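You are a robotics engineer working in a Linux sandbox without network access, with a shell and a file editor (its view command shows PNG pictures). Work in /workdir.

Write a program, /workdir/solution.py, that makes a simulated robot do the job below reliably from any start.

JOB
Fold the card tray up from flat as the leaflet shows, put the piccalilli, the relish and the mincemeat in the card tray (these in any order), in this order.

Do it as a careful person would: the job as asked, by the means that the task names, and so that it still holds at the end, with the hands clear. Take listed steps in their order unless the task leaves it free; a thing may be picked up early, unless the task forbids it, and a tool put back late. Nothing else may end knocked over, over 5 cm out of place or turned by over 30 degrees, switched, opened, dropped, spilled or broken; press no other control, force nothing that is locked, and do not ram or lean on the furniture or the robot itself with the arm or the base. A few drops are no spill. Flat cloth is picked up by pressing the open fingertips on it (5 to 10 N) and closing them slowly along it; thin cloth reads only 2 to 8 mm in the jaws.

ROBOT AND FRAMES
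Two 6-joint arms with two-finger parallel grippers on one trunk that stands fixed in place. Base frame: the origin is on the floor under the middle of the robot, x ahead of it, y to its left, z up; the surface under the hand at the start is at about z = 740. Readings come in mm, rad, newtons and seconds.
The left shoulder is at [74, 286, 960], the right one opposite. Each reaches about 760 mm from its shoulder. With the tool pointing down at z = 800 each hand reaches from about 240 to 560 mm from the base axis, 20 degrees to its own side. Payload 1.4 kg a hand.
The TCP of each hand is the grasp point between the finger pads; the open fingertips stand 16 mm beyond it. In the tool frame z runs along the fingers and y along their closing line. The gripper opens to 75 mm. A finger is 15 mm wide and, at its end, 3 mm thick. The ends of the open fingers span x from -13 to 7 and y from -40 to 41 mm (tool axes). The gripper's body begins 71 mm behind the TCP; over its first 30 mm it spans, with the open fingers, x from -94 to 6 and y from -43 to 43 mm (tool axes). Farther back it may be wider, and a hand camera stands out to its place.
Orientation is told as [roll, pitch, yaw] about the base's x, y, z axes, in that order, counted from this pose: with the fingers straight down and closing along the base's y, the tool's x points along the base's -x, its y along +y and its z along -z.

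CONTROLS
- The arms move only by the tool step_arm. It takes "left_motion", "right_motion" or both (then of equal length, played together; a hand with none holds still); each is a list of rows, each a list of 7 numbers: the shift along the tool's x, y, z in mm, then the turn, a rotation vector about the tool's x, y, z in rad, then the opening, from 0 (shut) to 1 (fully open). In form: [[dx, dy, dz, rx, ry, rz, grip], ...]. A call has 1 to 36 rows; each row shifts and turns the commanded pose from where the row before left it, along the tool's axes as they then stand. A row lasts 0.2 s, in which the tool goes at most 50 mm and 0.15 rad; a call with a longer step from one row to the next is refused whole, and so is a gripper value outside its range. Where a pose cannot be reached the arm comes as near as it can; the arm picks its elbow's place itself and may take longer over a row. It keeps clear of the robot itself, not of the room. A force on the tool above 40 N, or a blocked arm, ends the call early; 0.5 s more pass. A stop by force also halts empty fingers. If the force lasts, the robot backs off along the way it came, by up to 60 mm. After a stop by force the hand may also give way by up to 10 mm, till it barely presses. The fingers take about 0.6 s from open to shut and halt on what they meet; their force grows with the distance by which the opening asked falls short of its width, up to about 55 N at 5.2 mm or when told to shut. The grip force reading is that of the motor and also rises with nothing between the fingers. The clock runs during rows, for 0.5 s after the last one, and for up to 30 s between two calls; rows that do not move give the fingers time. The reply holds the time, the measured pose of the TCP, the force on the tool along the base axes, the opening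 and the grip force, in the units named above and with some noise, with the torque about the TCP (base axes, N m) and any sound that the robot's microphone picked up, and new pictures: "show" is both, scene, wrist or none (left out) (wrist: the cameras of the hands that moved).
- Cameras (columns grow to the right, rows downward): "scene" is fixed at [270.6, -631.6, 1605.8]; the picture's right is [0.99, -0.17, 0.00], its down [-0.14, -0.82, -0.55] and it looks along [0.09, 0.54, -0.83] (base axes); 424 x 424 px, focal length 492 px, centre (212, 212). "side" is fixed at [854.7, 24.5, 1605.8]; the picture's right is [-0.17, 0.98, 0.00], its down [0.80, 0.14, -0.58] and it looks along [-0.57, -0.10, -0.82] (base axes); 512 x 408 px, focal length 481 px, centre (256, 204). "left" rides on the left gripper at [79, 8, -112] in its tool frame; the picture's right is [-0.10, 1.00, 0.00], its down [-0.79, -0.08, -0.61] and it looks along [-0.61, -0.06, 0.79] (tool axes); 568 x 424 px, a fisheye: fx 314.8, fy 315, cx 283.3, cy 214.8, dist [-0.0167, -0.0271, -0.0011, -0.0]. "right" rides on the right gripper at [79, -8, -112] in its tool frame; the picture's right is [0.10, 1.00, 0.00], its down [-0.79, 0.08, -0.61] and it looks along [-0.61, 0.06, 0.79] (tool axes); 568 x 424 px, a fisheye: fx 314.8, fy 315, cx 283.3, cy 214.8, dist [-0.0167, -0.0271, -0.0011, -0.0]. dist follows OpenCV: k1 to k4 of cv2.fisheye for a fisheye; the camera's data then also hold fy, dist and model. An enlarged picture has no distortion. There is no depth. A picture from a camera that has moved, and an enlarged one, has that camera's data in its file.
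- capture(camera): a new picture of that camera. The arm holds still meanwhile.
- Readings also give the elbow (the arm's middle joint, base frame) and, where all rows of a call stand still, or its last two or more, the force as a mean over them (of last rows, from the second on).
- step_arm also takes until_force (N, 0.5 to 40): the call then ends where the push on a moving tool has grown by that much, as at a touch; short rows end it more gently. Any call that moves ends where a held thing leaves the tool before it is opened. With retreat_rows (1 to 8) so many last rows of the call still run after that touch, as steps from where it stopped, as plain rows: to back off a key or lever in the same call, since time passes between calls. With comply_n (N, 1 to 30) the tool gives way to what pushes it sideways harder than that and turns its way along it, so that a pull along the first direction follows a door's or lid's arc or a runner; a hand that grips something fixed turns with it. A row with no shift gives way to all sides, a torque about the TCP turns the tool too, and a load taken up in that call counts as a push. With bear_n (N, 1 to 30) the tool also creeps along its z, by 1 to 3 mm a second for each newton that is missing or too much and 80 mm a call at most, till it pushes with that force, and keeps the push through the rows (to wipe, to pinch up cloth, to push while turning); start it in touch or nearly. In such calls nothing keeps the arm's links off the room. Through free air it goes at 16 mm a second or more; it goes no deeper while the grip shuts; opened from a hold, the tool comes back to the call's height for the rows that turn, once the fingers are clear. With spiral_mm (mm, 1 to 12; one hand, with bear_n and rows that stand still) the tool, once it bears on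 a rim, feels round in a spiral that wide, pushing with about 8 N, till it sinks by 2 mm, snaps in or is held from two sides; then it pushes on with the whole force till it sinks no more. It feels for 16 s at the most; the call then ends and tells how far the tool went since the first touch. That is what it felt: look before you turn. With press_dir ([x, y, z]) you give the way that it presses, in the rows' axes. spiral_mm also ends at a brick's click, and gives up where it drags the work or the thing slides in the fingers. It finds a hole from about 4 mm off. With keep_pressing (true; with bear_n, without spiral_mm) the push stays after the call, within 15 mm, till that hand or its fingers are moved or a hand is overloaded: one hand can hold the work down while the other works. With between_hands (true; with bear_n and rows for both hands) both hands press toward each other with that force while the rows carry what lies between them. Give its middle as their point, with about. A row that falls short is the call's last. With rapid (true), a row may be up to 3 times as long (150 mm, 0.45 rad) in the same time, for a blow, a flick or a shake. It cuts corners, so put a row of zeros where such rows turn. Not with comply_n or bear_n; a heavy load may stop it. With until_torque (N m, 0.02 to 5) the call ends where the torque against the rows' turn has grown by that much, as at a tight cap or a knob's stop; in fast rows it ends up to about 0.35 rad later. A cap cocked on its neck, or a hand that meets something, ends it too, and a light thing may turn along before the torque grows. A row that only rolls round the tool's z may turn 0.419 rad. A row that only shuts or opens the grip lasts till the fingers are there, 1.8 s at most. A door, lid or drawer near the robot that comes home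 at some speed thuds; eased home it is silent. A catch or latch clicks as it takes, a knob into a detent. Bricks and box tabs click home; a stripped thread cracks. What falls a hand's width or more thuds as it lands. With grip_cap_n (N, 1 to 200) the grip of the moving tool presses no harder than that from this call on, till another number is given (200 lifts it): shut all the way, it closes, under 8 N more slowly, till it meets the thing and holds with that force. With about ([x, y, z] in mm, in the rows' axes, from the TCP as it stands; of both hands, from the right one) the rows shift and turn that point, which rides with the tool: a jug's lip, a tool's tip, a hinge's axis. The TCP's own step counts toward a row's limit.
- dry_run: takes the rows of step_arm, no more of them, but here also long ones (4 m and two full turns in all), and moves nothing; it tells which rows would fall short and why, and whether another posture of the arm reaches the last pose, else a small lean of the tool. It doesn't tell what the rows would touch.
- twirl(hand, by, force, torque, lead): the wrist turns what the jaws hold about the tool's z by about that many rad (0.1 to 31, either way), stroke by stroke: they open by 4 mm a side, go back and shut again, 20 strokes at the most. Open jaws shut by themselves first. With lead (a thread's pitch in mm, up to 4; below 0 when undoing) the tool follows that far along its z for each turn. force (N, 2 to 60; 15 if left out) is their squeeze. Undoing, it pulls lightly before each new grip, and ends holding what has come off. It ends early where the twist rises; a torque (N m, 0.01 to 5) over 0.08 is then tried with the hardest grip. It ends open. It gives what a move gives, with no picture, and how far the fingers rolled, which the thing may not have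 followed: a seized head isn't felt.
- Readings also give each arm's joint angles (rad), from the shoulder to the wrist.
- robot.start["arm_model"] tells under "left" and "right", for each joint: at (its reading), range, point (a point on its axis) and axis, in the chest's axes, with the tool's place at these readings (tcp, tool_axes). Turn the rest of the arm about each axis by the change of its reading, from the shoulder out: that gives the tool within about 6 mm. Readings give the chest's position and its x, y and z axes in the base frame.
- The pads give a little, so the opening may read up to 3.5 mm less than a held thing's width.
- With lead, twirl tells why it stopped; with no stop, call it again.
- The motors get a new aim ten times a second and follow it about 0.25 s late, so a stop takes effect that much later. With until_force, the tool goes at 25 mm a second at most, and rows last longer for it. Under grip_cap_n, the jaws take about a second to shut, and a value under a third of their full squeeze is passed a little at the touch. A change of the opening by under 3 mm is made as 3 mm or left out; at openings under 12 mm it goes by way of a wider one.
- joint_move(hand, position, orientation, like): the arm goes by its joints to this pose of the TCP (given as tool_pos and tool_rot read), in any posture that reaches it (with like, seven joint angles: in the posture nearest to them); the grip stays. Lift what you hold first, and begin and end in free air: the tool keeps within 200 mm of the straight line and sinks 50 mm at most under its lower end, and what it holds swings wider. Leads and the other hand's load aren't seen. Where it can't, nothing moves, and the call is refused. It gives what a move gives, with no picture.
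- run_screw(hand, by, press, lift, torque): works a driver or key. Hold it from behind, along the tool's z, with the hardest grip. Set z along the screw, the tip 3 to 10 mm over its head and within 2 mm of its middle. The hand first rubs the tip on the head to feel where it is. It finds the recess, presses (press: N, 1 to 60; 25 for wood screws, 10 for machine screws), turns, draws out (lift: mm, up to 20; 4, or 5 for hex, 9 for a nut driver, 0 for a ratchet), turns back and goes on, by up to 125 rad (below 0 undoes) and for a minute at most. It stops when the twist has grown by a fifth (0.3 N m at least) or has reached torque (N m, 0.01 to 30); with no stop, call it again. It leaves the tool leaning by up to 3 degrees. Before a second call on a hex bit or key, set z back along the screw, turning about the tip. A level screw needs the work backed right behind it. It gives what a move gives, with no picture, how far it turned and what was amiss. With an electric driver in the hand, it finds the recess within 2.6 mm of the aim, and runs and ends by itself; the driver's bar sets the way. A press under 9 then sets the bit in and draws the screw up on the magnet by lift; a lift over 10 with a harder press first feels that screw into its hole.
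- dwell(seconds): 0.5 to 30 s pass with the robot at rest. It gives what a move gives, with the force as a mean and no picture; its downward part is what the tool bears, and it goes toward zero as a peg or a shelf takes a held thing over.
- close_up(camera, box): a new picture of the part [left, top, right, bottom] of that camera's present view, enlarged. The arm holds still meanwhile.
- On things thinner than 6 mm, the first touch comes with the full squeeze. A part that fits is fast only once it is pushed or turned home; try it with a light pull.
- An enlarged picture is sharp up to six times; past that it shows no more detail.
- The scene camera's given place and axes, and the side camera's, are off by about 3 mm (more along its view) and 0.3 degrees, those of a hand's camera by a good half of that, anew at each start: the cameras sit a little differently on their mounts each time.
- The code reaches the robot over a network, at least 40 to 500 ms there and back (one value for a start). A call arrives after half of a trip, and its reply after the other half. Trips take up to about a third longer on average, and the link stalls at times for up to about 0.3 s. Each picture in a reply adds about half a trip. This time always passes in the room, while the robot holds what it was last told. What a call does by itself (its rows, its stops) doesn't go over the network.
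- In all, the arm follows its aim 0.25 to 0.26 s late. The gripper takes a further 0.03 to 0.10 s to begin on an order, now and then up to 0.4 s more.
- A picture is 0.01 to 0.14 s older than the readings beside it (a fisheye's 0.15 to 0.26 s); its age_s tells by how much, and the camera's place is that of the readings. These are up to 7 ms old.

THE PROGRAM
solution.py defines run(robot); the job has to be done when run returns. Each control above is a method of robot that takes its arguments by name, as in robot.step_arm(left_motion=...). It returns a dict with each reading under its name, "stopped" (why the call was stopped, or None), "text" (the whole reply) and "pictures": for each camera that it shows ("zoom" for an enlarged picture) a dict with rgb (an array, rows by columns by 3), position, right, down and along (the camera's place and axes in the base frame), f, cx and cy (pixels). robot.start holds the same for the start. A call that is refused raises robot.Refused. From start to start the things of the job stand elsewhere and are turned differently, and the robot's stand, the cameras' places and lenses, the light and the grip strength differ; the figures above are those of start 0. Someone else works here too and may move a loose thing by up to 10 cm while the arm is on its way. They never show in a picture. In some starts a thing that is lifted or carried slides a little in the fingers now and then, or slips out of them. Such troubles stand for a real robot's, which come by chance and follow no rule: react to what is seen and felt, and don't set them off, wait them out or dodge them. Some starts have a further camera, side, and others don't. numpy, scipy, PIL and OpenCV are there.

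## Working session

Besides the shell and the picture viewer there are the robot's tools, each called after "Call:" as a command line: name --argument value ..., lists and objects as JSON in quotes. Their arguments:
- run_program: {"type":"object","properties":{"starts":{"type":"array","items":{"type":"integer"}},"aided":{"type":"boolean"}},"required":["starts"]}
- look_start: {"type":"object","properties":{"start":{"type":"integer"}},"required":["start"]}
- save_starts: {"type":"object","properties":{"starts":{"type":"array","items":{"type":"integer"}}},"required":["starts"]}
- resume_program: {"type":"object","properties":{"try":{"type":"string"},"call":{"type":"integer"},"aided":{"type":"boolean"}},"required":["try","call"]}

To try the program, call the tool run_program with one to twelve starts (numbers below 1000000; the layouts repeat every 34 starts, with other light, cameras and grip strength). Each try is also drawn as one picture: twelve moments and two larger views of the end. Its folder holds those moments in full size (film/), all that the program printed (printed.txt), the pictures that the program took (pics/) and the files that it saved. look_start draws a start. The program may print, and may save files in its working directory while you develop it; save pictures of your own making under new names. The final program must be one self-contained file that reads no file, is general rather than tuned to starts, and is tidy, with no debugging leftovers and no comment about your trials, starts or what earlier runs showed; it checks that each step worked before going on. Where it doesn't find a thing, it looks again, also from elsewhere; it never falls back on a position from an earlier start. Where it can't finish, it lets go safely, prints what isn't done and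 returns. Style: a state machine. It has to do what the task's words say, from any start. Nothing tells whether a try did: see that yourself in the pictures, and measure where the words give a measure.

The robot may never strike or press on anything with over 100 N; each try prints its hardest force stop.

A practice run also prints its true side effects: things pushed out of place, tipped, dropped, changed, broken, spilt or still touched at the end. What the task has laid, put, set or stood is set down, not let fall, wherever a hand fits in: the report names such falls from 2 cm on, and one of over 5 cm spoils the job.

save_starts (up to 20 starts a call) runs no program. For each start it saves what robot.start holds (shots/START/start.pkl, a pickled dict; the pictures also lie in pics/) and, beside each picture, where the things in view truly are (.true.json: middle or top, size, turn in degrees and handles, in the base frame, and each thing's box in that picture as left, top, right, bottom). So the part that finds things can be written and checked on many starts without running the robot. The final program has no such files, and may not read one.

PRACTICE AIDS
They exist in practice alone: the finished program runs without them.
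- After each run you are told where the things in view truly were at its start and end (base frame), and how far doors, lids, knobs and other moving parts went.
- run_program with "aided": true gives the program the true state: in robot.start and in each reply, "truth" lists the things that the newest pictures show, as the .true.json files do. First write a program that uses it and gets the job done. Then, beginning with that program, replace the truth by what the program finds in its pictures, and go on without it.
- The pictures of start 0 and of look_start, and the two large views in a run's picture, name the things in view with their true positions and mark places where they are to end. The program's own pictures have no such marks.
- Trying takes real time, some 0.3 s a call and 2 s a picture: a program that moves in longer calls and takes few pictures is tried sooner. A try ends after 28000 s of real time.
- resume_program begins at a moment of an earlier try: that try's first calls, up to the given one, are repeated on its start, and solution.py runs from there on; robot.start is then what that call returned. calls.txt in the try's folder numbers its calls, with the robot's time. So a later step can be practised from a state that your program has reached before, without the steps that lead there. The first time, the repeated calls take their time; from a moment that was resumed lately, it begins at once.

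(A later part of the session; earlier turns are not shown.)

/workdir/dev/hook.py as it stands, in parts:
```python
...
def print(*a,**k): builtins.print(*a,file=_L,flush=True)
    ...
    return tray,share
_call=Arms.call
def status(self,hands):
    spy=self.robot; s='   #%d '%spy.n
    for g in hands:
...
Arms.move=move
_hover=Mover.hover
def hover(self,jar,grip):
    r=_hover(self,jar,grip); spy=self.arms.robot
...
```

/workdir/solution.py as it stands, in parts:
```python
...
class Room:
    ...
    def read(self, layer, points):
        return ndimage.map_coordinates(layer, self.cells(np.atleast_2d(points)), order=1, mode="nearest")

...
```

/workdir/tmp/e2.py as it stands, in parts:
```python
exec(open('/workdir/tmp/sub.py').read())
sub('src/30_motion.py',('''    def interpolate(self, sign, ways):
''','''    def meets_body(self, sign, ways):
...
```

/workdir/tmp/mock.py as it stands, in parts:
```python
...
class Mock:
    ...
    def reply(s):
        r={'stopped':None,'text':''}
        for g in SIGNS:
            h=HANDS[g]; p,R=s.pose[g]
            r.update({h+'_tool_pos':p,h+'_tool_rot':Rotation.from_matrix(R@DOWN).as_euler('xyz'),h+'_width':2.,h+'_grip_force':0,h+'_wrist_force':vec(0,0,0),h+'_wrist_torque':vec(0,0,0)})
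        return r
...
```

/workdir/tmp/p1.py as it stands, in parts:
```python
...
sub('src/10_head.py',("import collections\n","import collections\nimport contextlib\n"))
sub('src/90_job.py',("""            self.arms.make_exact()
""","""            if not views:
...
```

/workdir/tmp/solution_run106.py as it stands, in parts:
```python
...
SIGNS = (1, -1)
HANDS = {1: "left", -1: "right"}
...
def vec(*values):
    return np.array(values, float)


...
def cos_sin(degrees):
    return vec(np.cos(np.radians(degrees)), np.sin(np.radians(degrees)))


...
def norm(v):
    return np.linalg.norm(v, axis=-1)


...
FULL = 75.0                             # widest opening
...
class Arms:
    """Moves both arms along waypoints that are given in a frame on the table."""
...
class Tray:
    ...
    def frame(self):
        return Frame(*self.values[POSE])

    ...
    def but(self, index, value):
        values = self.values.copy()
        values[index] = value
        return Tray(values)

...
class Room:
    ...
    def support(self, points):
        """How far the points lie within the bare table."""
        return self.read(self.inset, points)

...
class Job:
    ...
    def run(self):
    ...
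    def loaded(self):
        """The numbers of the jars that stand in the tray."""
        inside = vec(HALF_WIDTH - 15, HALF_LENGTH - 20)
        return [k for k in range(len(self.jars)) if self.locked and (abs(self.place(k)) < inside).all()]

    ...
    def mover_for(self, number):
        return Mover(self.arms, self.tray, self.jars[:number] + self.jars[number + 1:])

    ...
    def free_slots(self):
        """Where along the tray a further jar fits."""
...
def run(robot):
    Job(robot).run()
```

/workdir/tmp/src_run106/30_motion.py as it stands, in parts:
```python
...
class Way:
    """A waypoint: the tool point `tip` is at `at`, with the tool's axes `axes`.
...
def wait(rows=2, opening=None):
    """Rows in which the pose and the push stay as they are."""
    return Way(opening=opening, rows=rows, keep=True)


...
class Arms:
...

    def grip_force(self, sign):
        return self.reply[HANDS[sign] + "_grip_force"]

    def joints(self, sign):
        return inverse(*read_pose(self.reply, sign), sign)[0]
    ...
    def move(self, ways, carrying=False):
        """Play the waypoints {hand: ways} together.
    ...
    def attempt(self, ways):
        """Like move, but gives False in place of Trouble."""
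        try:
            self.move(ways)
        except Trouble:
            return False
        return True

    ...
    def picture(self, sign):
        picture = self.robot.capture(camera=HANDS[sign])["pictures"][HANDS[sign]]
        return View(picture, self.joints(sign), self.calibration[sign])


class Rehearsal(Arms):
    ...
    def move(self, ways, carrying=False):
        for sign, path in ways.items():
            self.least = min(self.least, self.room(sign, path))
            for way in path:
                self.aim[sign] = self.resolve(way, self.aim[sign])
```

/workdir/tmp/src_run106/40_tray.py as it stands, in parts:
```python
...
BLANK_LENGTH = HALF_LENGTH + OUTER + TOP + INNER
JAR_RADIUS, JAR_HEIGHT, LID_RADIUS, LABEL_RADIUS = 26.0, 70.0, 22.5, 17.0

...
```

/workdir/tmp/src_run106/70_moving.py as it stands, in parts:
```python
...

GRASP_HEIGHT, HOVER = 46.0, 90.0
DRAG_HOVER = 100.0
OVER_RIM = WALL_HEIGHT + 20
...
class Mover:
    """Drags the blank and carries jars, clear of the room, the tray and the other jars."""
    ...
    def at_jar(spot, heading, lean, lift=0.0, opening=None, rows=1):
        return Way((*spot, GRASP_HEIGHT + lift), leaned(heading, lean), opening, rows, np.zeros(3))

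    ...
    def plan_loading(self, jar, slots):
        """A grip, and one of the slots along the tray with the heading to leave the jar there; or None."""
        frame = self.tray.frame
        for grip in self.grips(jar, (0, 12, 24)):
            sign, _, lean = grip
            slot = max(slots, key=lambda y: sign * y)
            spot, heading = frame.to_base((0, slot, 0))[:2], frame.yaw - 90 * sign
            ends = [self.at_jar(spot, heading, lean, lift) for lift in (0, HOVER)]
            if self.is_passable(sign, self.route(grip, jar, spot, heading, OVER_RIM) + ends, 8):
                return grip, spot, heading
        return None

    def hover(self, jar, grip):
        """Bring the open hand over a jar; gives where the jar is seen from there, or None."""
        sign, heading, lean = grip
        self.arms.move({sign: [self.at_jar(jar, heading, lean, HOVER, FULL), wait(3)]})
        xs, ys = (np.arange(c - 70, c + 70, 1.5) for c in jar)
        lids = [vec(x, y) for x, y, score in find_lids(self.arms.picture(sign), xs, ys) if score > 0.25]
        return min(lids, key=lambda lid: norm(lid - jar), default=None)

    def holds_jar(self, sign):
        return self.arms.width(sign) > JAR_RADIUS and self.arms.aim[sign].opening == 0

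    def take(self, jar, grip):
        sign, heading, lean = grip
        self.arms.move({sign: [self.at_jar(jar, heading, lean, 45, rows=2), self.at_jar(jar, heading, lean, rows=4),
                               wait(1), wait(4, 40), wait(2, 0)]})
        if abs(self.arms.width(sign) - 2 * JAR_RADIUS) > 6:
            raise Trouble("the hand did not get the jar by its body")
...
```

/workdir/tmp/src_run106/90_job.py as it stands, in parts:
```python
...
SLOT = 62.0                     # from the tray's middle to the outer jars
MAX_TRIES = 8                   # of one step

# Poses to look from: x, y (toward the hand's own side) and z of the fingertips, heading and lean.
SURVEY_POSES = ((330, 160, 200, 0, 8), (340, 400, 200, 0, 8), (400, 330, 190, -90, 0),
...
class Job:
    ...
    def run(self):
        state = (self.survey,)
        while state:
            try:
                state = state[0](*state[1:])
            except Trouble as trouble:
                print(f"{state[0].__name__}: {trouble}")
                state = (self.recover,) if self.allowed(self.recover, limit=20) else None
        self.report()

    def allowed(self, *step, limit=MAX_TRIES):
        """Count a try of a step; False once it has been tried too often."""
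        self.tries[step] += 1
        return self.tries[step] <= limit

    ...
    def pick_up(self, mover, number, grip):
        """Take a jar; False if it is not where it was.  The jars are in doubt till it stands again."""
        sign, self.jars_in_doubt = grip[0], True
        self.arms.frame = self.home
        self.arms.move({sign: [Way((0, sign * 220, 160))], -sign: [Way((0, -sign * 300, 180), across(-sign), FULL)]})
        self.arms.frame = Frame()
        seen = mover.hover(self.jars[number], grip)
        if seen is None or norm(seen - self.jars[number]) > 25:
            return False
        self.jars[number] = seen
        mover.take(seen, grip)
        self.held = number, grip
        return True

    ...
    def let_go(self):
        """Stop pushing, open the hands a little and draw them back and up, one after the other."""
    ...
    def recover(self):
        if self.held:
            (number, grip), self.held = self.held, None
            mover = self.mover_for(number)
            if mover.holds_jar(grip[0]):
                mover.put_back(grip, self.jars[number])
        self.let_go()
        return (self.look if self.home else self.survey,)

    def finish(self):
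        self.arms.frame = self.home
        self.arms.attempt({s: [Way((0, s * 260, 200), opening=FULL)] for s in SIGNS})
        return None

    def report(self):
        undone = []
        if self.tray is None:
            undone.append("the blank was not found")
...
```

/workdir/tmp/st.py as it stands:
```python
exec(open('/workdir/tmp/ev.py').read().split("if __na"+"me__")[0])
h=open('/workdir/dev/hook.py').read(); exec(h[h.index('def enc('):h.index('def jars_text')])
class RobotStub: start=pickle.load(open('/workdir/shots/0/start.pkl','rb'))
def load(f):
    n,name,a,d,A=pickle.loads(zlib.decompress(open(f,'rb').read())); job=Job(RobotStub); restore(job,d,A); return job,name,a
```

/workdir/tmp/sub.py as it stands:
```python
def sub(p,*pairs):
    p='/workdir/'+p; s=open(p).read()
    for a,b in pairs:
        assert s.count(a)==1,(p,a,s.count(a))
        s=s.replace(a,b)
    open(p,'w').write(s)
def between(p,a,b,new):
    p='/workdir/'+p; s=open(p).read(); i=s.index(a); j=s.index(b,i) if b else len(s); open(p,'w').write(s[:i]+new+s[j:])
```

```bash
cd /workdir; python3 -m pyflakes solution.py 2>&1 | head; awk 'length>110' solution.py | wc -l; awk 'length>120' solution.py | wc -l; python3 - <<'E'
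import re,ast
s=open('/workdir/solution.py').read(); t=ast.parse(s)
names=set()
for n in ast.walk(t):
    if isinstance(n,(ast.FunctionDef,ast.ClassDef)): names.add(n.name)
for n in t.body:
    if isinstance(n,ast.Assign):
        for x in ast.walk(n):
            if isinstance(x,ast.Name) and isinstance(x.ctx,ast.Store): names.add(x.id)
    if isinstance(n,(ast.Import,ast.ImportFrom)):
        for a in n.names: names.add(a.asname or a.name)
print([n for n in names if len(re.findall(r'\b'+n+r'\b',s))<2])
E
grep -l "left the tool\|slid\|slip" runs/106_*/calls.txt | wc -l; head -c 1500 runs/106_start100/calls.txt
```

```text
python3.13: No module named pyflakes
43
3
['LID_RADIUS', 'grip_force']
0
1 1.7 s step_arm
2 2.6 s joint_move
3 3.5 s joint_move
4 3.7 s capture
5 4.1 s capture
6 7.3 s step_arm
7 7.5 s capture
8 7.9 s capture
9 12.3 s step_arm
10 12.5 s capture
11 12.9 s capture
12 15.4 s step_arm
13 15.6 s capture
14 16.0 s capture
15 20.3 s step_arm
16 20.5 s capture
17 20.9 s capture
18 33.4 s dry_run
19 33.7 s dry_run
20 34.0 s dry_run
21 34.2 s dry_run
22 39.2 s step_arm
23 44.5 s step_arm
24 44.7 s capture
25 49.0 s step_arm
26 51.1 s step_arm
27 52.7 s step_arm
28 54.2 s step_arm
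29 55.8 s step_arm
30 58.7 s step_arm
31 59.0 s dry_run
32 59.2 s dry_run
33 59.5 s dry_run
34 59.7 s dry_run
35 62.2 s step_arm
36 65.3 s step_arm
37 65.5 s capture
38 69.7 s step_arm
39 72.2 s step_arm
40 73.8 s step_arm
41 75.3 s step_arm
42 76.9 s step_arm
43 79.8 s step_arm
44 84.0 s step_arm
45 84.9 s joint_move
46 85.9 s joint_move
47 86.1 s capture
48 86.4 s capture
49 90.7 s step_arm
50 91.0 s capture
51 91.3 s capture
52 98.2 s step_arm
53 101.1 s step_arm
54 105.9 s step_arm
55 107.7 s step_arm
56 109.4 s step_arm
57 111.2 s step_arm
58 113.5 s step_arm
59 115.3 s step_arm
60 116.2 s joint_move
61 117.2 s joint_move
62 117.4 s capture
63 117.8 s capture
64 122.2 s step_arm
65 122.4 s capture
66 122.7 s capture
67 130.1 s step_arm
68 131.0 s joint_move
69 132.0 s joint_move
70 132.2 s capture
71 132.6 s capture
72 136.8 s step_arm
73 137.1 s capture
74 137.4 s capture
75 139.7 s step_arm
76 139.9 s capture
77 140.4 s capture
78 144.1 s step_arm
79 144.3 s capture
80 144.7
```

```bash
cd /workdir; for d in runs/08[6-9]_* runs/09[0-9]_* runs/103_*; do [ -f $d/log.txt ] || continue; awk -v D=$d '/^@/{st=$3} /^(park|load):|hover|thud/{ if (st=="park"||st=="load") print D, st, substr($0,1,150)}' $d/log.txt; done | grep -v "09[9]_" | cut -c6- | head -70
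```

```text
086_start19 load load: a pose is out of the left arm's reach
086_start19 load load: a pose is out of the left arm's reach
086_start19 load load: a pose is out of the left arm's reach
086_start2 load load: a pose is out of the right arm's reach
086_start2 load load: a pose is out of the right arm's reach
086_start2 load load: a pose is out of the right arm's reach
086_start30 load load: a pose is out of the right arm's reach
086_start30 load load: a pose is out of the right arm's reach
086_start30 load load: a pose is out of the right arm's reach
093_start6 park park: the jar has slipped from the hand
094_start9 load    hover [ 552.1 -180.6] (-1, 120, 0) saw None
095_start13 load    hover [ 540. -270.] (-1, 45, 0) saw [ 572.9 -255. ]
095_start8 load    hover [ 540. -315.] (-1, 45, 0) saw [ 552.5 -308.1]
095_start9 load load: the hand did not get the jar
095_start9 load load: the hand did not get the jar
095_start9 load load: the hand did not get the jar
096_start9 load load: the hand did not get the jar
098_start19 park park: the hand did not get the jar by its body
098_start19 park park: a move fell short
098_start19 park park: a move fell short
098_start23 load    hover [ 315. -420.] (-1, 45, 0) saw [ 321.6 -401.5]
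098_start23 load load: stopped in row 6 (left hand): the force on the tool passed its limit at 50 N (the readings are from after the stop); the commanded pose is now t
098_start24 park    hover [ 566.4 -355.1] (-1, 90, 0) saw [ 574.8 -354.2]
098_start24 load    hover [ 540. -390.] (-1, 45, 0) saw [ 585.6 -379.7]
098_start24 load    hover [ 538.6 -388.9] (-1, 45, 0) saw [ 588.  -379.8]
098_start24 load    hover [ 538.9 -389. ] (-1, 45, 0) saw [ 580.8 -380.3]
098_start24 load    hover [ 538.8 -388.9] (-1, 45, 0) saw [ 583.1 -380.9]
098_start25 load load: the tray has been moved
098_start28 load load: the hand did not get the jar by its body
098_start31 load    hover [ 540. -285.] (-1, 45, 0) saw None
098_start31 load    hover [ 534.3 -287.3] (-1, 45, 0) saw [ 567.9 -274.7]
098_start31 load    hover [ 534.6 -287.1] (-1, 45, 0) saw [ 550.6 -281. ]
098_start31 load load: stopped in row 11 (right hand): the held thing left the tool; the commanded pose is now the measured one
098_start31 load load: the hand did not get the jar by its body
098_start32 park    hover [ 540.9 -266.6] (-1, 45, 0) saw [ 568.1 -257. ]
098_start32 load    hover [ 540. -330.] (-1, 45, 0) saw [ 557.6 -323.8]
103_start41 load    hover [ 525. -420.] (-1, 60, 0) saw [ 537.  -415.6]
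103_start45 park    hover [291.8  10.3] (1, -45, 0) saw None
103_start50 park    hover [629.1   9.4] (1, -45, 48) saw [634.3  -1. ]
103_start50 park    hover [616.7 121.2] (1, -45, 36) saw [601.5 128.5]
103_start50 park    hover [ 665.4 -202.2] (-1, 45, 36) saw None
103_start50 park    hover [ 664.3 -204.1] (-1, 45, 36) saw None
103_start50 park    hover [ 663.8 -204. ] (-1, 45, 36) saw None
103_start67 park    hover [ 673.4 -190.9] (-1, 15, 36) saw None
103_start67 park park: there is no way to move a jar aside
103_start67 park park: there is no way to move a jar aside
```

```bash
cd /workdir; for r in 098_start23 098_start25 098_start28 098_start31; do echo "== $r"; awk '/^@.* load/{f=1} f' runs/$r/log.txt | cut -c1-190 | head -32; done; echo; grep -n -B6 -A8 "slipped" runs/093_start6/log.txt | cut -c1-190
```

```text
== 098_start23
@367 t891 load 0
   true 379,-15,-10.0 W 89 89 E 90 90 90 90 L 89 88 91 R 89 87 92 | err [-2.   1.4  0.3] {} 0.94 tilt 0
   true 379,-15,-10.0 W 89 89 E 90 90 90 90 L 89 88 91 R 89 87 92 | err [-2.4  0.6  0. ] {} 0.80 tilt 0
   jars [[366,-76],[315,-420],[286,486]] true 288,485,0 368,-75,3 324,-402,0
@390 t933 load 1
   hover [ 315. -420.] (-1, 45, 0) saw [ 321.6 -401.5]
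   true 379,-15,-10.0 W 89 89 E 90 90 90 90 L 89 88 91 R 89 87 92 | err [-2.4  1.1  0.4] {} 0.90 tilt 0
   true 379,-15,-10.0 W 89 89 E 90 90 90 90 L 89 88 91 R 89 87 92 | err [-2.5  0.7  0.2] {} 0.72 tilt 0
   jars [[366,-76],[377,-16],[286,486]] true 288,485,0 368,-75,3 379,-16,3
@413 t976 load 2
   #417 step_arm stopped in row 6 (left hand): the force on the tool passed its limit at 50 N (the readings are from after the 
load: stopped in row 6 (left hand): the force on the tool passed its limit at 50 N (the readings are from after the stop); the commanded pose is now the measured one
@417 t986 recover
   true 379,-15,-10.0 W 89 89 E 90 90 90 90 L 89 88 91 R 89 87 92 | err [-2.6  1.1  0.1] {} 0.72 tilt 0
   jars [[366,-75],[377,-15],[284,489]] true 231,451,0 368,-75,3 379,-16,3
@428 t1002 seek_jars
   jars [[379,-13],[368,-71],[230,453]] true 231,451,0 368,-75,3 379,-16,3
   true 379,-15,-10.0 W 89 89 E 90 90 90 90 L 89 88 91 R 89 87 92 | err [-2.8  1.   0.1] {} 0.72 tilt 0
   jars [[376,-15],[365,-75],[230,453]] true 231,451,0 368,-75,3 379,-16,3
@453 t1038 load 2
   true 379,-15,-10.0 W 89 89 E 90 90 90 90 L 89 88 91 R 89 87 92 | err [-0.6  4.  -0.1] {} 0.76 tilt 0
   true 379,-15,-10.0 W 89 89 E 90 90 90 90 L 89 88 91 R 89 87 92 | err [-2.5  1.4  0.1] {} 0.61 tilt 0
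   jars [[377,-15],[366,-75],[389,50]] true 391,48,3 368,-75,3 379,-16,3
@476 t1082 finish
Done: the tray is folded and holds the three jars.
end #477 t1086 clicks 0
== 098_start25
@350 t902 load 1
   true 387,-17,-11.0 W 89 89 E 90 90 90 90 L 89 88 92 R 89 87 92 | err [ 3.1 -2.2  0. ] {} 0.95 tilt 0
   true 387,-17,-11.0 W 89 89 E 90 90 90 90 L 89 88 92 R 89 87 92 | err [ 3.8  0.6 -0.1] {} 0.83 tilt 0
   jars [[405,-435],[379,-77],[465,405]] true 463,403,0 400,-436,0 374,-77,3
@372 t945 load 0
   true 371,65,-10.0 W 89 89 E 90 90 90 90 L 89 88 92 R 89 87 92 | err [ 2.6 -0.4  0.1] {} 0.89 tilt 0
load: the tray has been moved
@378 t963 recover
   true 371,65,-10.0 W 89 89 E 90 90 90 90 L 89 88 92 R 89 87 92 | err [ 3.7  2.7 -0.6] {} 0.83 tilt 0
@397 t998 seek_jars
   jars [[365,12],[407,-438],[466,408]] true 463,403,0 399,-437,0 358,10,3
   true 371,65,-10.0 W 89 89 E 90 90 90 90 L 89 88 92 R 89 87 92 | err [ 2.5  2.3 -0.1] {} 0.82 tilt 0
   jars [[362,12],[407,-438],[466,408]] true 463,403,0 399,-437,0 358,10,3
@422 t1039 load 2
   true 371,65,-10.0 W 89 89 E 90 90 90 90 L 89 88 92 R 89 87 92 | err [ 4.8  0.5 -0.4] {} 0.80 tilt 0
   true 371,65,-10.0 W 89 89 E 90 90 90 90 L 89 88 92 R 89 87 92 | err [ 3.   2.1 -0.2] {} 0.68 tilt 0
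   jars [[363,12],[407,-438],[386,130]] true 382,126,3 399,-437,0 358,10,3
@445 t1085 load 1
   true 371,65,-10.0 W 89 89 E 90 90 90 90 L 89 88 92 R 89 87 92 | err [ 1.8 -0.1 -0.5] {} 0.64 tilt 0
   true 371,65,-10.0 W 89 89 E 90 90 90 90 L 89 88 92 R 89 87 92 | err [ 3.1  1.6 -0.3] {} 0.60 tilt 0
   jars [[363,11],[375,70],[386,129]] true 382,126,3 371,68,3 358,10,3
@467 t1130 finish
Done: the tray is folded and holds the three jars.
end #468 t1134 clicks 0
== 098_start28
@356 t816 load 1
   true 392,-13,-12.0 W 89 89 E 90 90 90 90 L 89 88 91 R 89 87 92 | err [-6.8 -4.  -0.3] {} 0.96 tilt 0
   true 392,-13,-12.0 W 89 89 E 90 90 90 90 L 89 88 91 R 89 87 92 | err [-5.5 -3.  -0.4] {} 0.80 tilt 0
   jars [[345,420],[373,-77],[525,-420]] true 353,418,0 379,-73,3 530,-418,0
@378 t852 load 2
   true 392,-13,-12.0 W 89 89 E 90 90 90 90 L 89 88 91 R 89 87 92 | err [-6.7 -3.6 -0.3] {} 0.90 tilt 0
   true 392,-13,-12.0 W 89 89 E 90 90 90 90 L 89 88 91 R 89 87 92 | err [-6.  -2.5 -0.3] {} 0.72 tilt 0
   jars [[345,420],[373,-76],[387,-17]] true 353,418,0 379,-73,3 393,-14,3
@400 t891 load 0
load: the hand did not get the jar by its body
@404 t901 recover
   true 392,-13,-12.0 W 89 89 E 90 90 90 90 L 89 88 91 R 89 87 92 | err [-5.9 -2.4 -0.4] {} 0.72 tilt 0
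   jars [[345,419],[373,-75],[388,-17]] true 426,396,0 379,-73,3 393,-14,3
@415 t916 seek_jars
   jars [[374,-74],[390,-16],[420,398]] true 426,396,0 379,-73,3 393,-14,3
   true 392,-13,-12.0 W 89 89 E 90 90 90 90 L 89 88 91 R 89 87 92 | err [-6.2 -3.  -0.4] {} 0.72 tilt 0
   jars [[373,-76],[387,-18],[420,398]] true 426,396,0 379,-73,3 393,-14,3
@440 t947 load 2
   true 392,-13,-12.0 W 89 89 E 90 90 90 90 L 89 88 91 R 89 87 92 | err [-5.4 -0.7 -0.3] {} 0.78 tilt 0
   true 392,-13,-12.0 W 89 89 E 90 90 90 90 L 89 88 91 R 89 87 92 | err [-5.8 -2.1 -0.3] {} 0.61 tilt 0
   jars [[373,-76],[388,-17],[401,47]] true 406,48,3 379,-73,3 393,-14,3
@463 t986 finish
Done: the tray is folded and holds the three jars.
end #464 t989 clicks 0
== 098_start31
@364 t947 load 1
   hover [ 540. -285.] (-1, 45, 0) saw None
@367 t954 seek_jars
   jars [[486,382],[534,-287],[392,421]] true 496,385,0 548,-282,0 402,422,0
   true 395,-13,-10.0 W 89 89 E 90 90 90 90 L 89 88 91 R 89 88 91 | err [-13.5  -2.3  -0.4] {} 0.93 tilt 0
@392 t993 load 1
   hover [ 534.3 -287.3] (-1, 45, 0) saw [ 567.9 -274.7]
@395 t1000 seek_jars
   jars [[535,-287],[486,382],[392,421]] true 496,385,0 548,-282,0 402,422,0
   true 395,-13,-10.0 W 89 89 E 90 90 90 90 L 89 88 91 R 89 88 91 | err [-13.8  -2.6  -0.5] {} 0.93 tilt 0
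@420 t1039 load 0
   hover [ 534.6 -287.1] (-1, 45, 0) saw [ 550.6 -281. ]
   #425 step_arm stopped in row 11 (right hand): the held thing left the tool; the commanded pose is now the measured one
load: stopped in row 11 (right hand): the held thing left the tool; the commanded pose is now the measured one
@425 t1054 recover
   true 395,-13,-10.0 W 89 89 E 90 90 90 90 L 89 88 91 R 89 88 91 | err [-13.3  -2.7  -0.5] {} 0.93 tilt 0
@436 t1071 seek_jars
   jars [[486,382],[502,-197],[392,422]] true 496,385,0 515,-193,0 402,422,0
   true 395,-13,-10.0 W 89 89 E 90 90 90 90 L 89 88 91 R 89 88 91 | err [-13.4  -2.3  -0.5] {} 0.93 tilt 0
@461 t1112 load 1
   true 395,-13,-10.0 W 89 89 E 90 90 90 90 L 89 88 91 R 89 88 91 | err [-14.5  -4.7  -0.4] {} 0.95 tilt 0
   true 395,-13,-10.0 W 89 89 E 90 90 90 90 L 89 88 91 R 89 88 91 | err [-13.1  -2.8  -0.6] {} 0.79 tilt 0
   jars [[486,382],[373,-77],[392,422]] true 496,385,0 386,-72,3 402,422,0
@484 t1156 load 0
   true 395,-13,-10.0 W 89 89 E 90 90 90 90 L 89 88 91 R 89 88 91 | err [-12.1   0.3  -0.4] {} 0.78 tilt 0
   true 395,-13,-10.0 W 89 89 E 90 90 90 90 L 89 88 91 R 89 88 91 | err [-13.2  -2.2  -0.5] {} 0.65 tilt 0
   jars [[394,46],[373,-76],[392,422]] true 406,48,3 386,-72,3 402,422,0
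@507 t1203 load 2
load: the hand did not get the jar by its body
@511 t1215 recover
   true 395,-13,-10.0 W 89 89 E 90 90 90 90 L 89 88 91 R 89 88 91 | err [-13.5  -2.6  -0.5] {} 0.65 tilt 0
   jars [[394,45],[372,-77],[390,421]] true 406,48,3 386,-72,3 312,421,0

1-@0 t0 survey
2-   blank 388,82,0.1 W 0 0 home (392, -10, -11) jars [[449,-203],[501,337],[312,-313]] true 496,335,0 310,-312,0 446,-203,0
3-@17 t22 park 1
4-@26 t57 park 0
5:park: the jar has slipped from the hand
6-@31 t70 recover
7-   true 386,81,-0.0 W -0 -0 E 0 -0 -0 0 L 0 -0 -0 R 0 -0 -0 | err [1.7 1.  0. ] {14: 8} 0.96 tilt 0
8-@40 t85 seek_jars
9-   jars [[312,-313],[516,392],[537,-280]] true 511,389,0 310,-312,0 534,-280,0
10-   true 386,81,-0.0 W -0 -0 E 0 -0 -0 0 L 0 -0 -0 R 0 -0 -0 | err [1.5 1.2 0.1] {13: -26, 14: 27} 0.96 tilt 0
11-@61 t123 park 0
12-   true 386,81,0.0 W -0 -0 E 0 -0 -0 0 L 0 -0 -0 R 0 -0 -0 | err [1.4 1.1 0.1] {13: -22, 14: 23} 0.96 tilt 0
13-@77 t158 drag
```

```bash
cd /workdir; cat > tmp/k3.py <<'E'
import glob,re,numpy as np,collections
C=collections.Counter(); N=0
for d in sorted(glob.glob('runs/09[3-8]_*')+glob.glob('runs/103_*')):
    try: L=open(d+'/log.txt').read().split('\n')
    except: continue
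    if not L[0].startswith('@0'): continue
    N+=1; last=None; st=None; seen=collections.Counter()
    for l in L:
        if l.startswith('@'):
            st=' '.join(l.split()[2:]); seen[st]+=1
            if seen[st]>1 and not st.startswith(('park','load','seek','recover')): C[st]+=1
        m=re.match(r'\s+true (-?\d+),(-?\d+),(-?[\d.]+)',l)
        if m:
            p=np.array([float(x) for x in m.groups()])
            if last is not None and not st.startswith(('drag','shift')) and (np.hypot(*(p-last)[:2])>30 or abs(p[2]-last[2])>9): print(d[5:],st,last,p)
            last=p
        if re.match(r'(fold|look|drag|tune|survey):',l): print(d[5:],st,'!!',l[:100])
print(N,C)
E
python3 tmp/k3.py
```

```text
098_start25 load 0 [387. -17. -11.] [371.  65. -10.]
38 Counter({'drag': 26, 'roll_end 1': 3, 'pry_flap 1': 1})
```

```bash
cd /workdir; cat > tmp/k4.py <<'E'
exec(open('/workdir/tmp/st.py').read())
import glob,time
Arms.meets_body=lambda *a:False
from multiprocessing import Pool
def f(run):
    S=sorted(glob.glob(run+'/state*.pkl')); out=run[-12:]; n=0
    for s in S:
        job,name,a=load(s)
        if name!='load': continue
        t0=job.tray; J=list(job.jars); L=job.loaded(); bad=[]
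        for ang in range(0,360,45):
            d=95*cos_sin(ang); job.tray=t0.but([0,1],t0.values[:2]+d); job.jars=[j+d if k in L else j for k,j in enumerate(J)]
            if job.arms.surroundings.support(job.tray.frame.origin)[0]<50: continue
            if job.mover_for(a[0]).plan_loading(job.jars[a[0]],job.free_slots()) is None: bad.append(ang)
        out+=' | %d %s'%(len(L),bad)
    return out
if __name__=='__main__':
    for l in Pool(2).map(f,sorted(glob.glob('/workdir/runs/103_*'))): print(l[:330])
E
python3 tmp/k4.py; sed -i 's/self.grips(jar, (0, 12, 24)):/self.grips(jar, (0, 12, 24, 36)):/' src/70_moving.py; echo; python3 tmp/k4.py
```

```text
/103_start19 | 0 [] | 1 [0, 45, 90, 135, 180, 225, 270, 315] | 2 []
/103_start24 | 0 [] | 1 [] | 2 []
/103_start36 | 0 [] | 1 [] | 2 []
/103_start39 | 0 [] | 1 [] | 2 []
/103_start41 | 0 [] | 1 [] | 2 []
/103_start45 | 0 [] | 1 [] | 2 []
/103_start50 | 0 [0, 45, 90, 270, 315]
/103_start55 | 0 [] | 1 [] | 2 []
/103_start60 | 0 [] | 1 [] | 2 []
/103_start63 | 0 [] | 1 [] | 2 []
/103_start64 | 0 [] | 1 [] | 2 []
/103_start67 | 0 [] | 1 [0, 45, 90, 135, 225, 270, 315]

/103_start19 | 0 [] | 1 [] | 2 []
/103_start24 | 0 [] | 1 [] | 2 []
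/103_start36 | 0 [] | 1 [] | 2 []
/103_start39 | 0 [] | 1 [] | 2 []
/103_start41 | 0 [] | 1 [] | 2 []
/103_start45 | 0 [] | 1 [] | 2 []
/103_start50 | 0 [0, 45, 90, 270, 315]
/103_start55 | 0 [] | 1 [] | 2 []
/103_start60 | 0 [] | 1 [] | 2 []
/103_start63 | 0 [] | 1 [] | 2 []
/103_start64 | 0 [] | 1 [] | 2 []
/103_start67 | 0 [] | 1 [0, 45, 90, 135, 225, 270, 315]
```

```bash
cd /workdir; sed -i 's/self.grips(jar, (0, 12, 24, 36)):/self.grips(jar, (0, 12, 24)):/' src/70_moving.py; python3 - <<'E'
exec(open('tmp/sub.py').read())
between('src/70_moving.py','    def hover(self, jar, grip):','    def holds_jar','''    def hover(self, jar, grip):
        """Lower the open hand to just above a jar, looking on the way; gives where the jar is, or None.

        The camera of a hand that leans far is too low for a last look from close by.
        """
        sign, heading, lean = grip
        for lift in (HOVER, CLOSE_HOVER) if lean < 30 else (HOVER,):
            self.arms.move({sign: [self.at_jar(jar, heading, lean, lift, FULL, 2), wait(3)]})
            lids = find_lids(self.arms.picture(sign), *(np.arange(c - 70, c + 70, 1.5) for c in jar))
            near = [vec(x, y) for x, y, score in lids if score > 0.25 and norm(vec(x, y) - jar) < 25]
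            if not near:
                return None
            jar = near[0]
        return jar

''')
sub('src/70_moving.py',("GRASP_HEIGHT, HOVER = 46.0, 90.0\n","GRASP_HEIGHT = 46.0\nHOVER, CLOSE_HOVER = 90.0, 50.0 # above that height\n".replace("50.0 #","50.0     #")))
sub('src/90_job.py',
("        if seen is None or norm(seen - self.jars[number]) > 25:\n","        if seen is None:\n"),
("MAX_TRIES = 8                   # of one step\n","MAX_TRIES = 8                   # of one step\nMAX_RECOVERIES = 20\n"),
("""            except Trouble as trouble:
                print(f"{state[0].__name__}: {trouble}")
                state = (self.recover,) if self.allowed(self.recover, limit=20) else None
""","""            except (Trouble, ValueError) as trouble:        # the latter: a fit had nothing to go on
                print(f"{state[0].__name__}: {trouble}")
                state = (self.recover,) if self.allowed(self.recover, limit=MAX_RECOVERIES) else None
"""),
("""        self.let_go()
        return (self.look if self.home else self.survey,)

    def finish(self):
        self.arms.frame = self.home
        self.arms.attempt({s: [Way((0, s * 260, 200), opening=FULL)] for s in SIGNS})
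        return None
""","""        self.let_go()
        if self.tries[self.recover,] == MAX_RECOVERIES:
            return (self.finish,)
        return (self.look if self.home else self.survey,)

    def finish(self):
        if self.home:
            self.arms.frame = self.home
            self.arms.attempt({s: [Way((0, s * 260, 200), opening=FULL)] for s in SIGNS})
        return None
"""))
sub('src/40_tray.py',("JAR_RADIUS, JAR_HEIGHT, LID_RADIUS, LABEL_RADIUS = 26.0, 70.0, 22.5, 17.0","JAR_RADIUS, JAR_HEIGHT, LABEL_RADIUS = 26.0, 70.0, 17.0"))
sub('src/30_motion.py',('''    def grip_force(self, sign):
        return self.reply[HANDS[sign] + "_grip_force"]

''',''))
sub('dev/hook.py',("_call=Arms.call\n","_call=Arms.call\nArms.grip_force=lambda self,sign:self.reply[HANDS[sign]+'_grip_force']\n"),
("""_hover=Mover.hover
""","""_lids=find_lids
def find_lids(view,xs,ys):
    r=_lids(view,xs,ys)
    if len(xs)<100 and STATE in('park','load'):
        c=vec(xs.mean(),ys.mean())+.25; n=[(vec(x,y)-c,s) for x,y,s in r if norm(vec(x,y)-c)<25]
        print('   lid',*['%s %.2f'%(d,s) for d,s in n])
    return r
_hover=Mover.hover
"""))
E
tmp/build.sh; awk 'length>110 {print FILENAME":"FNR": "$0}' src/*.py | cut -c1-175
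```

```text
src/20_arm.py:151:         """About how many mm the true arm keeps from full stretch and from its stops, near which it goes astray."""
src/30_motion.py:114:         """The least room that an arm has at these waypoints: to its limits, a force stop and what is about."""
src/30_motion.py:124:                 balls = hand_balls(aim.position, aim.axes, aim.opening), wrist_balls(aim.position, aim.axes, sign)
src/30_motion.py:173:                 aim.command = forward(np.clip(self.commanded_joints(sign, aim)[0], low + 0.01, high - 0.01), sign)
src/30_motion.py:228:             batch = {sign: [replace(a) for a in aims[done:done + ROWS_PER_CALL]] for sign, aims in plan.items()}
src/30_motion.py:229:             self.call("step_arm", **{HANDS[s] + "_motion": self.as_rows(s, aims) for s, aims in batch.items()})
src/40_tray.py:36: END_SHAPES = [box(-58.3, 58.3, 0, OUTER), box(-54, 54, 0, TOP), [(-54, 0), (54, 0), (51.3, INNER), (-51.3, INNER)]]
src/40_tray.py:101:             hinge, up, inward = vec(side * HALF_WIDTH, 0, CARD / 2), side * c * x + s * z, c * z - side * s * x
src/40_tray.py:105:                 panels.append((hinge + end * WALL_END * y, up, end * c * y + s * inward, c * inward - end * s * y))
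src/50_vision.py:33:         self.hidden = cv2.dilate(cv2.morphologyEx(dark.astype(np.uint8), cv2.MORPH_OPEN, disc(3)), disc(2)) > 0
src/50_vision.py:68:         fall = (contrast[:, 4:-8] - contrast[:, 8:-4]) * ((evidence[:, :-12] > 0.9) & (evidence[:, 12:] < -0.9))
src/50_vision.py:71:         offset = steps[6 + best] + 0.5 * np.clip(0.5 * (before - after) / (before - 2 * peak + after - 1e-6), -1, 1)
src/50_vision.py:150:     _, [(place, axes)], jac, misfits = fit_edges([view], Tray.flat(frame), np.zeros(15), spread, (20, 12, 6, 3, 3))
src/50_vision.py:209:     bends += [2 * (unit[a] - unit[b]) for chain in CHAIN.values() for a, b in itertools.combinations(chain, 2) if free[a]]
src/50_vision.py:218:         seen = sum(cv2.mean(view.evidence, mask)[0] * cv2.countNonZero(mask) for view, mask in zip(views, masks(tray)))
src/50_vision.py:236:     tray = max((choose(climb(first, shifts, (24, 8, 3))) for first in (expected, choose(expected))), key=score)
src/50_vision.py:245:     """The round white labels on standing jars, brighter or paler than the gold round them: x, y and contrast."""
src/50_vision.py:248:     white = cv2.GaussianBlur(np.dstack([sample(view.blue, pixels), 2 * sample(view.chroma, pixels)]), (0, 0), 0.7)
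src/50_vision.py:257:     steps = [np.maximum(*cv2.split(at(LABEL_RADIUS - 3, a) - at(LABEL_RADIUS + 2.5, a))) for a in range(0, 360, 22)]
src/50_vision.py:308:         self.inset = self.CELL * (ndimage.distance_transform_edt(bare) - ndimage.distance_transform_edt(~bare))
src/60_folding.py:80:     arms.move({end: [work(end * y, table, -6, (0, -6), 2), work(BLANK_LENGTH, table, -6, (-push, -6), 5), wait()],
src/60_folding.py:113:     """Tip the blank up by a flap, pinch a long wall in the air, lay the blank down at `home` and bend the wall in."""
src/60_folding.py:149:                                        on_wall(side, 80, opening=30, depth=-40), above(PINCHER, across(PINCHER))]})
src/60_folding.py:191:         at = vec(side * HALF_WIDTH, end * WALL_END, CARD / 2) + 36 * ray(angle, wall) + 24 * axis(wall) - up * z
src/60_folding.py:204:     arms.move({end: [on_ear(lean, a) for a in (140, 120, 100, 88)] + [wait(3, 24), wait(1), on_ear(lean, 88, 24, 3, 60)]})
src/60_folding.py:226:     arms.move({end: [pinching(60, 100), pinching(42, 95), wait(3, 30), wait(1), pinching(42, 95, 30, depth=-25)],
src/60_folding.py:255:                      backing(142, 34, 45, 47, 3), backing(124, 34, 42, 47, 3, 1), backing(wall, 35, 35, 44, 2.5, 2),
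src/60_folding.py:261:     arms.move({end: slowly([hooking(0, 2, 40, rows=4), hooking(40, 5, rows=6), hooking(55, 17), hooking(65, 28),
src/60_folding.py:269:     arms.move({end: [hooking(82, 25, outward=0)] + [hooking(82, 25, z=z, outward=0, y=95, rows=2) for z in (30, 110)],
src/60_folding.py:343:     frames = itertools.starmap(Frame, itertools.product(range(344, 417, 12), (-80, -45, -10, 25), (-14, -11, -8)))
src/70_moving.py:91:             return Way(paths[sign][station] + lead[sign], rows=rows, force=(*(4.5 * way / max(norm(way), 1)), -10))
src/70_moving.py:101:         self.arms.move({s: [Way(ends[s], rows=2, force=(0, 0, -10)), Way(rows=2), Way(ends[s] + vec(0, 0, DRAG_HOVER))]
src/70_moving.py:133:         stations = [(start + (goal - start) * part, heading + (goal_heading - heading) * part) for part in parts]
src/70_moving.py:137:             level, upright = self.gaps(np.vstack([centres, (*spot, TABLE + JAR_RADIUS)]), np.r_[radii, JAR_RADIUS])
src/70_moving.py:158:             for spot in (spot for spot in spots if norm(spot - vec(60, 300 * sign)) < 490 and spot[1] * sign > 0):
src/70_moving.py:197:         self.arms.move({sign: [self.at_jar(jar, heading, lean, 45, rows=2), self.at_jar(jar, heading, lean, rows=4),
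src/90_job.py:53:             ways = [Way((x - back, sign * y, z), leaned(sign * heading, lean), FULL) for back in range(0, 101, 20)]
src/90_job.py:77:         """Measure the jars in the tray anew; doubt the rest if one shows in the way or is gone from the tray."""
src/90_job.py:181:         return next((fold for fold in needed if fold[0] is not press_wall or self.tries[(self.fold, *fold)] < 2), None)
src/90_job.py:184:         if (self.jars_in_doubt or len(self.jars) < JARS) and self.tries[self.seek_jars,] < (8 if self.jars_in_doubt else 2):
src/90_job.py:193:             return (self.fold, shift_tray, self.home) if max(map(self.tray.wall, SIGNS)) > 55 else (self.drag,)
src/90_job.py:224:         self.arms.move({sign: [Way((0, sign * 220, 160))], -sign: [Way((0, -sign * 300, 180), across(-sign), FULL)]})
src/90_job.py:313:         print("Not done: " + "; ".join(undone) if undone else "Done: the tray is folded and holds the three jars.")
```

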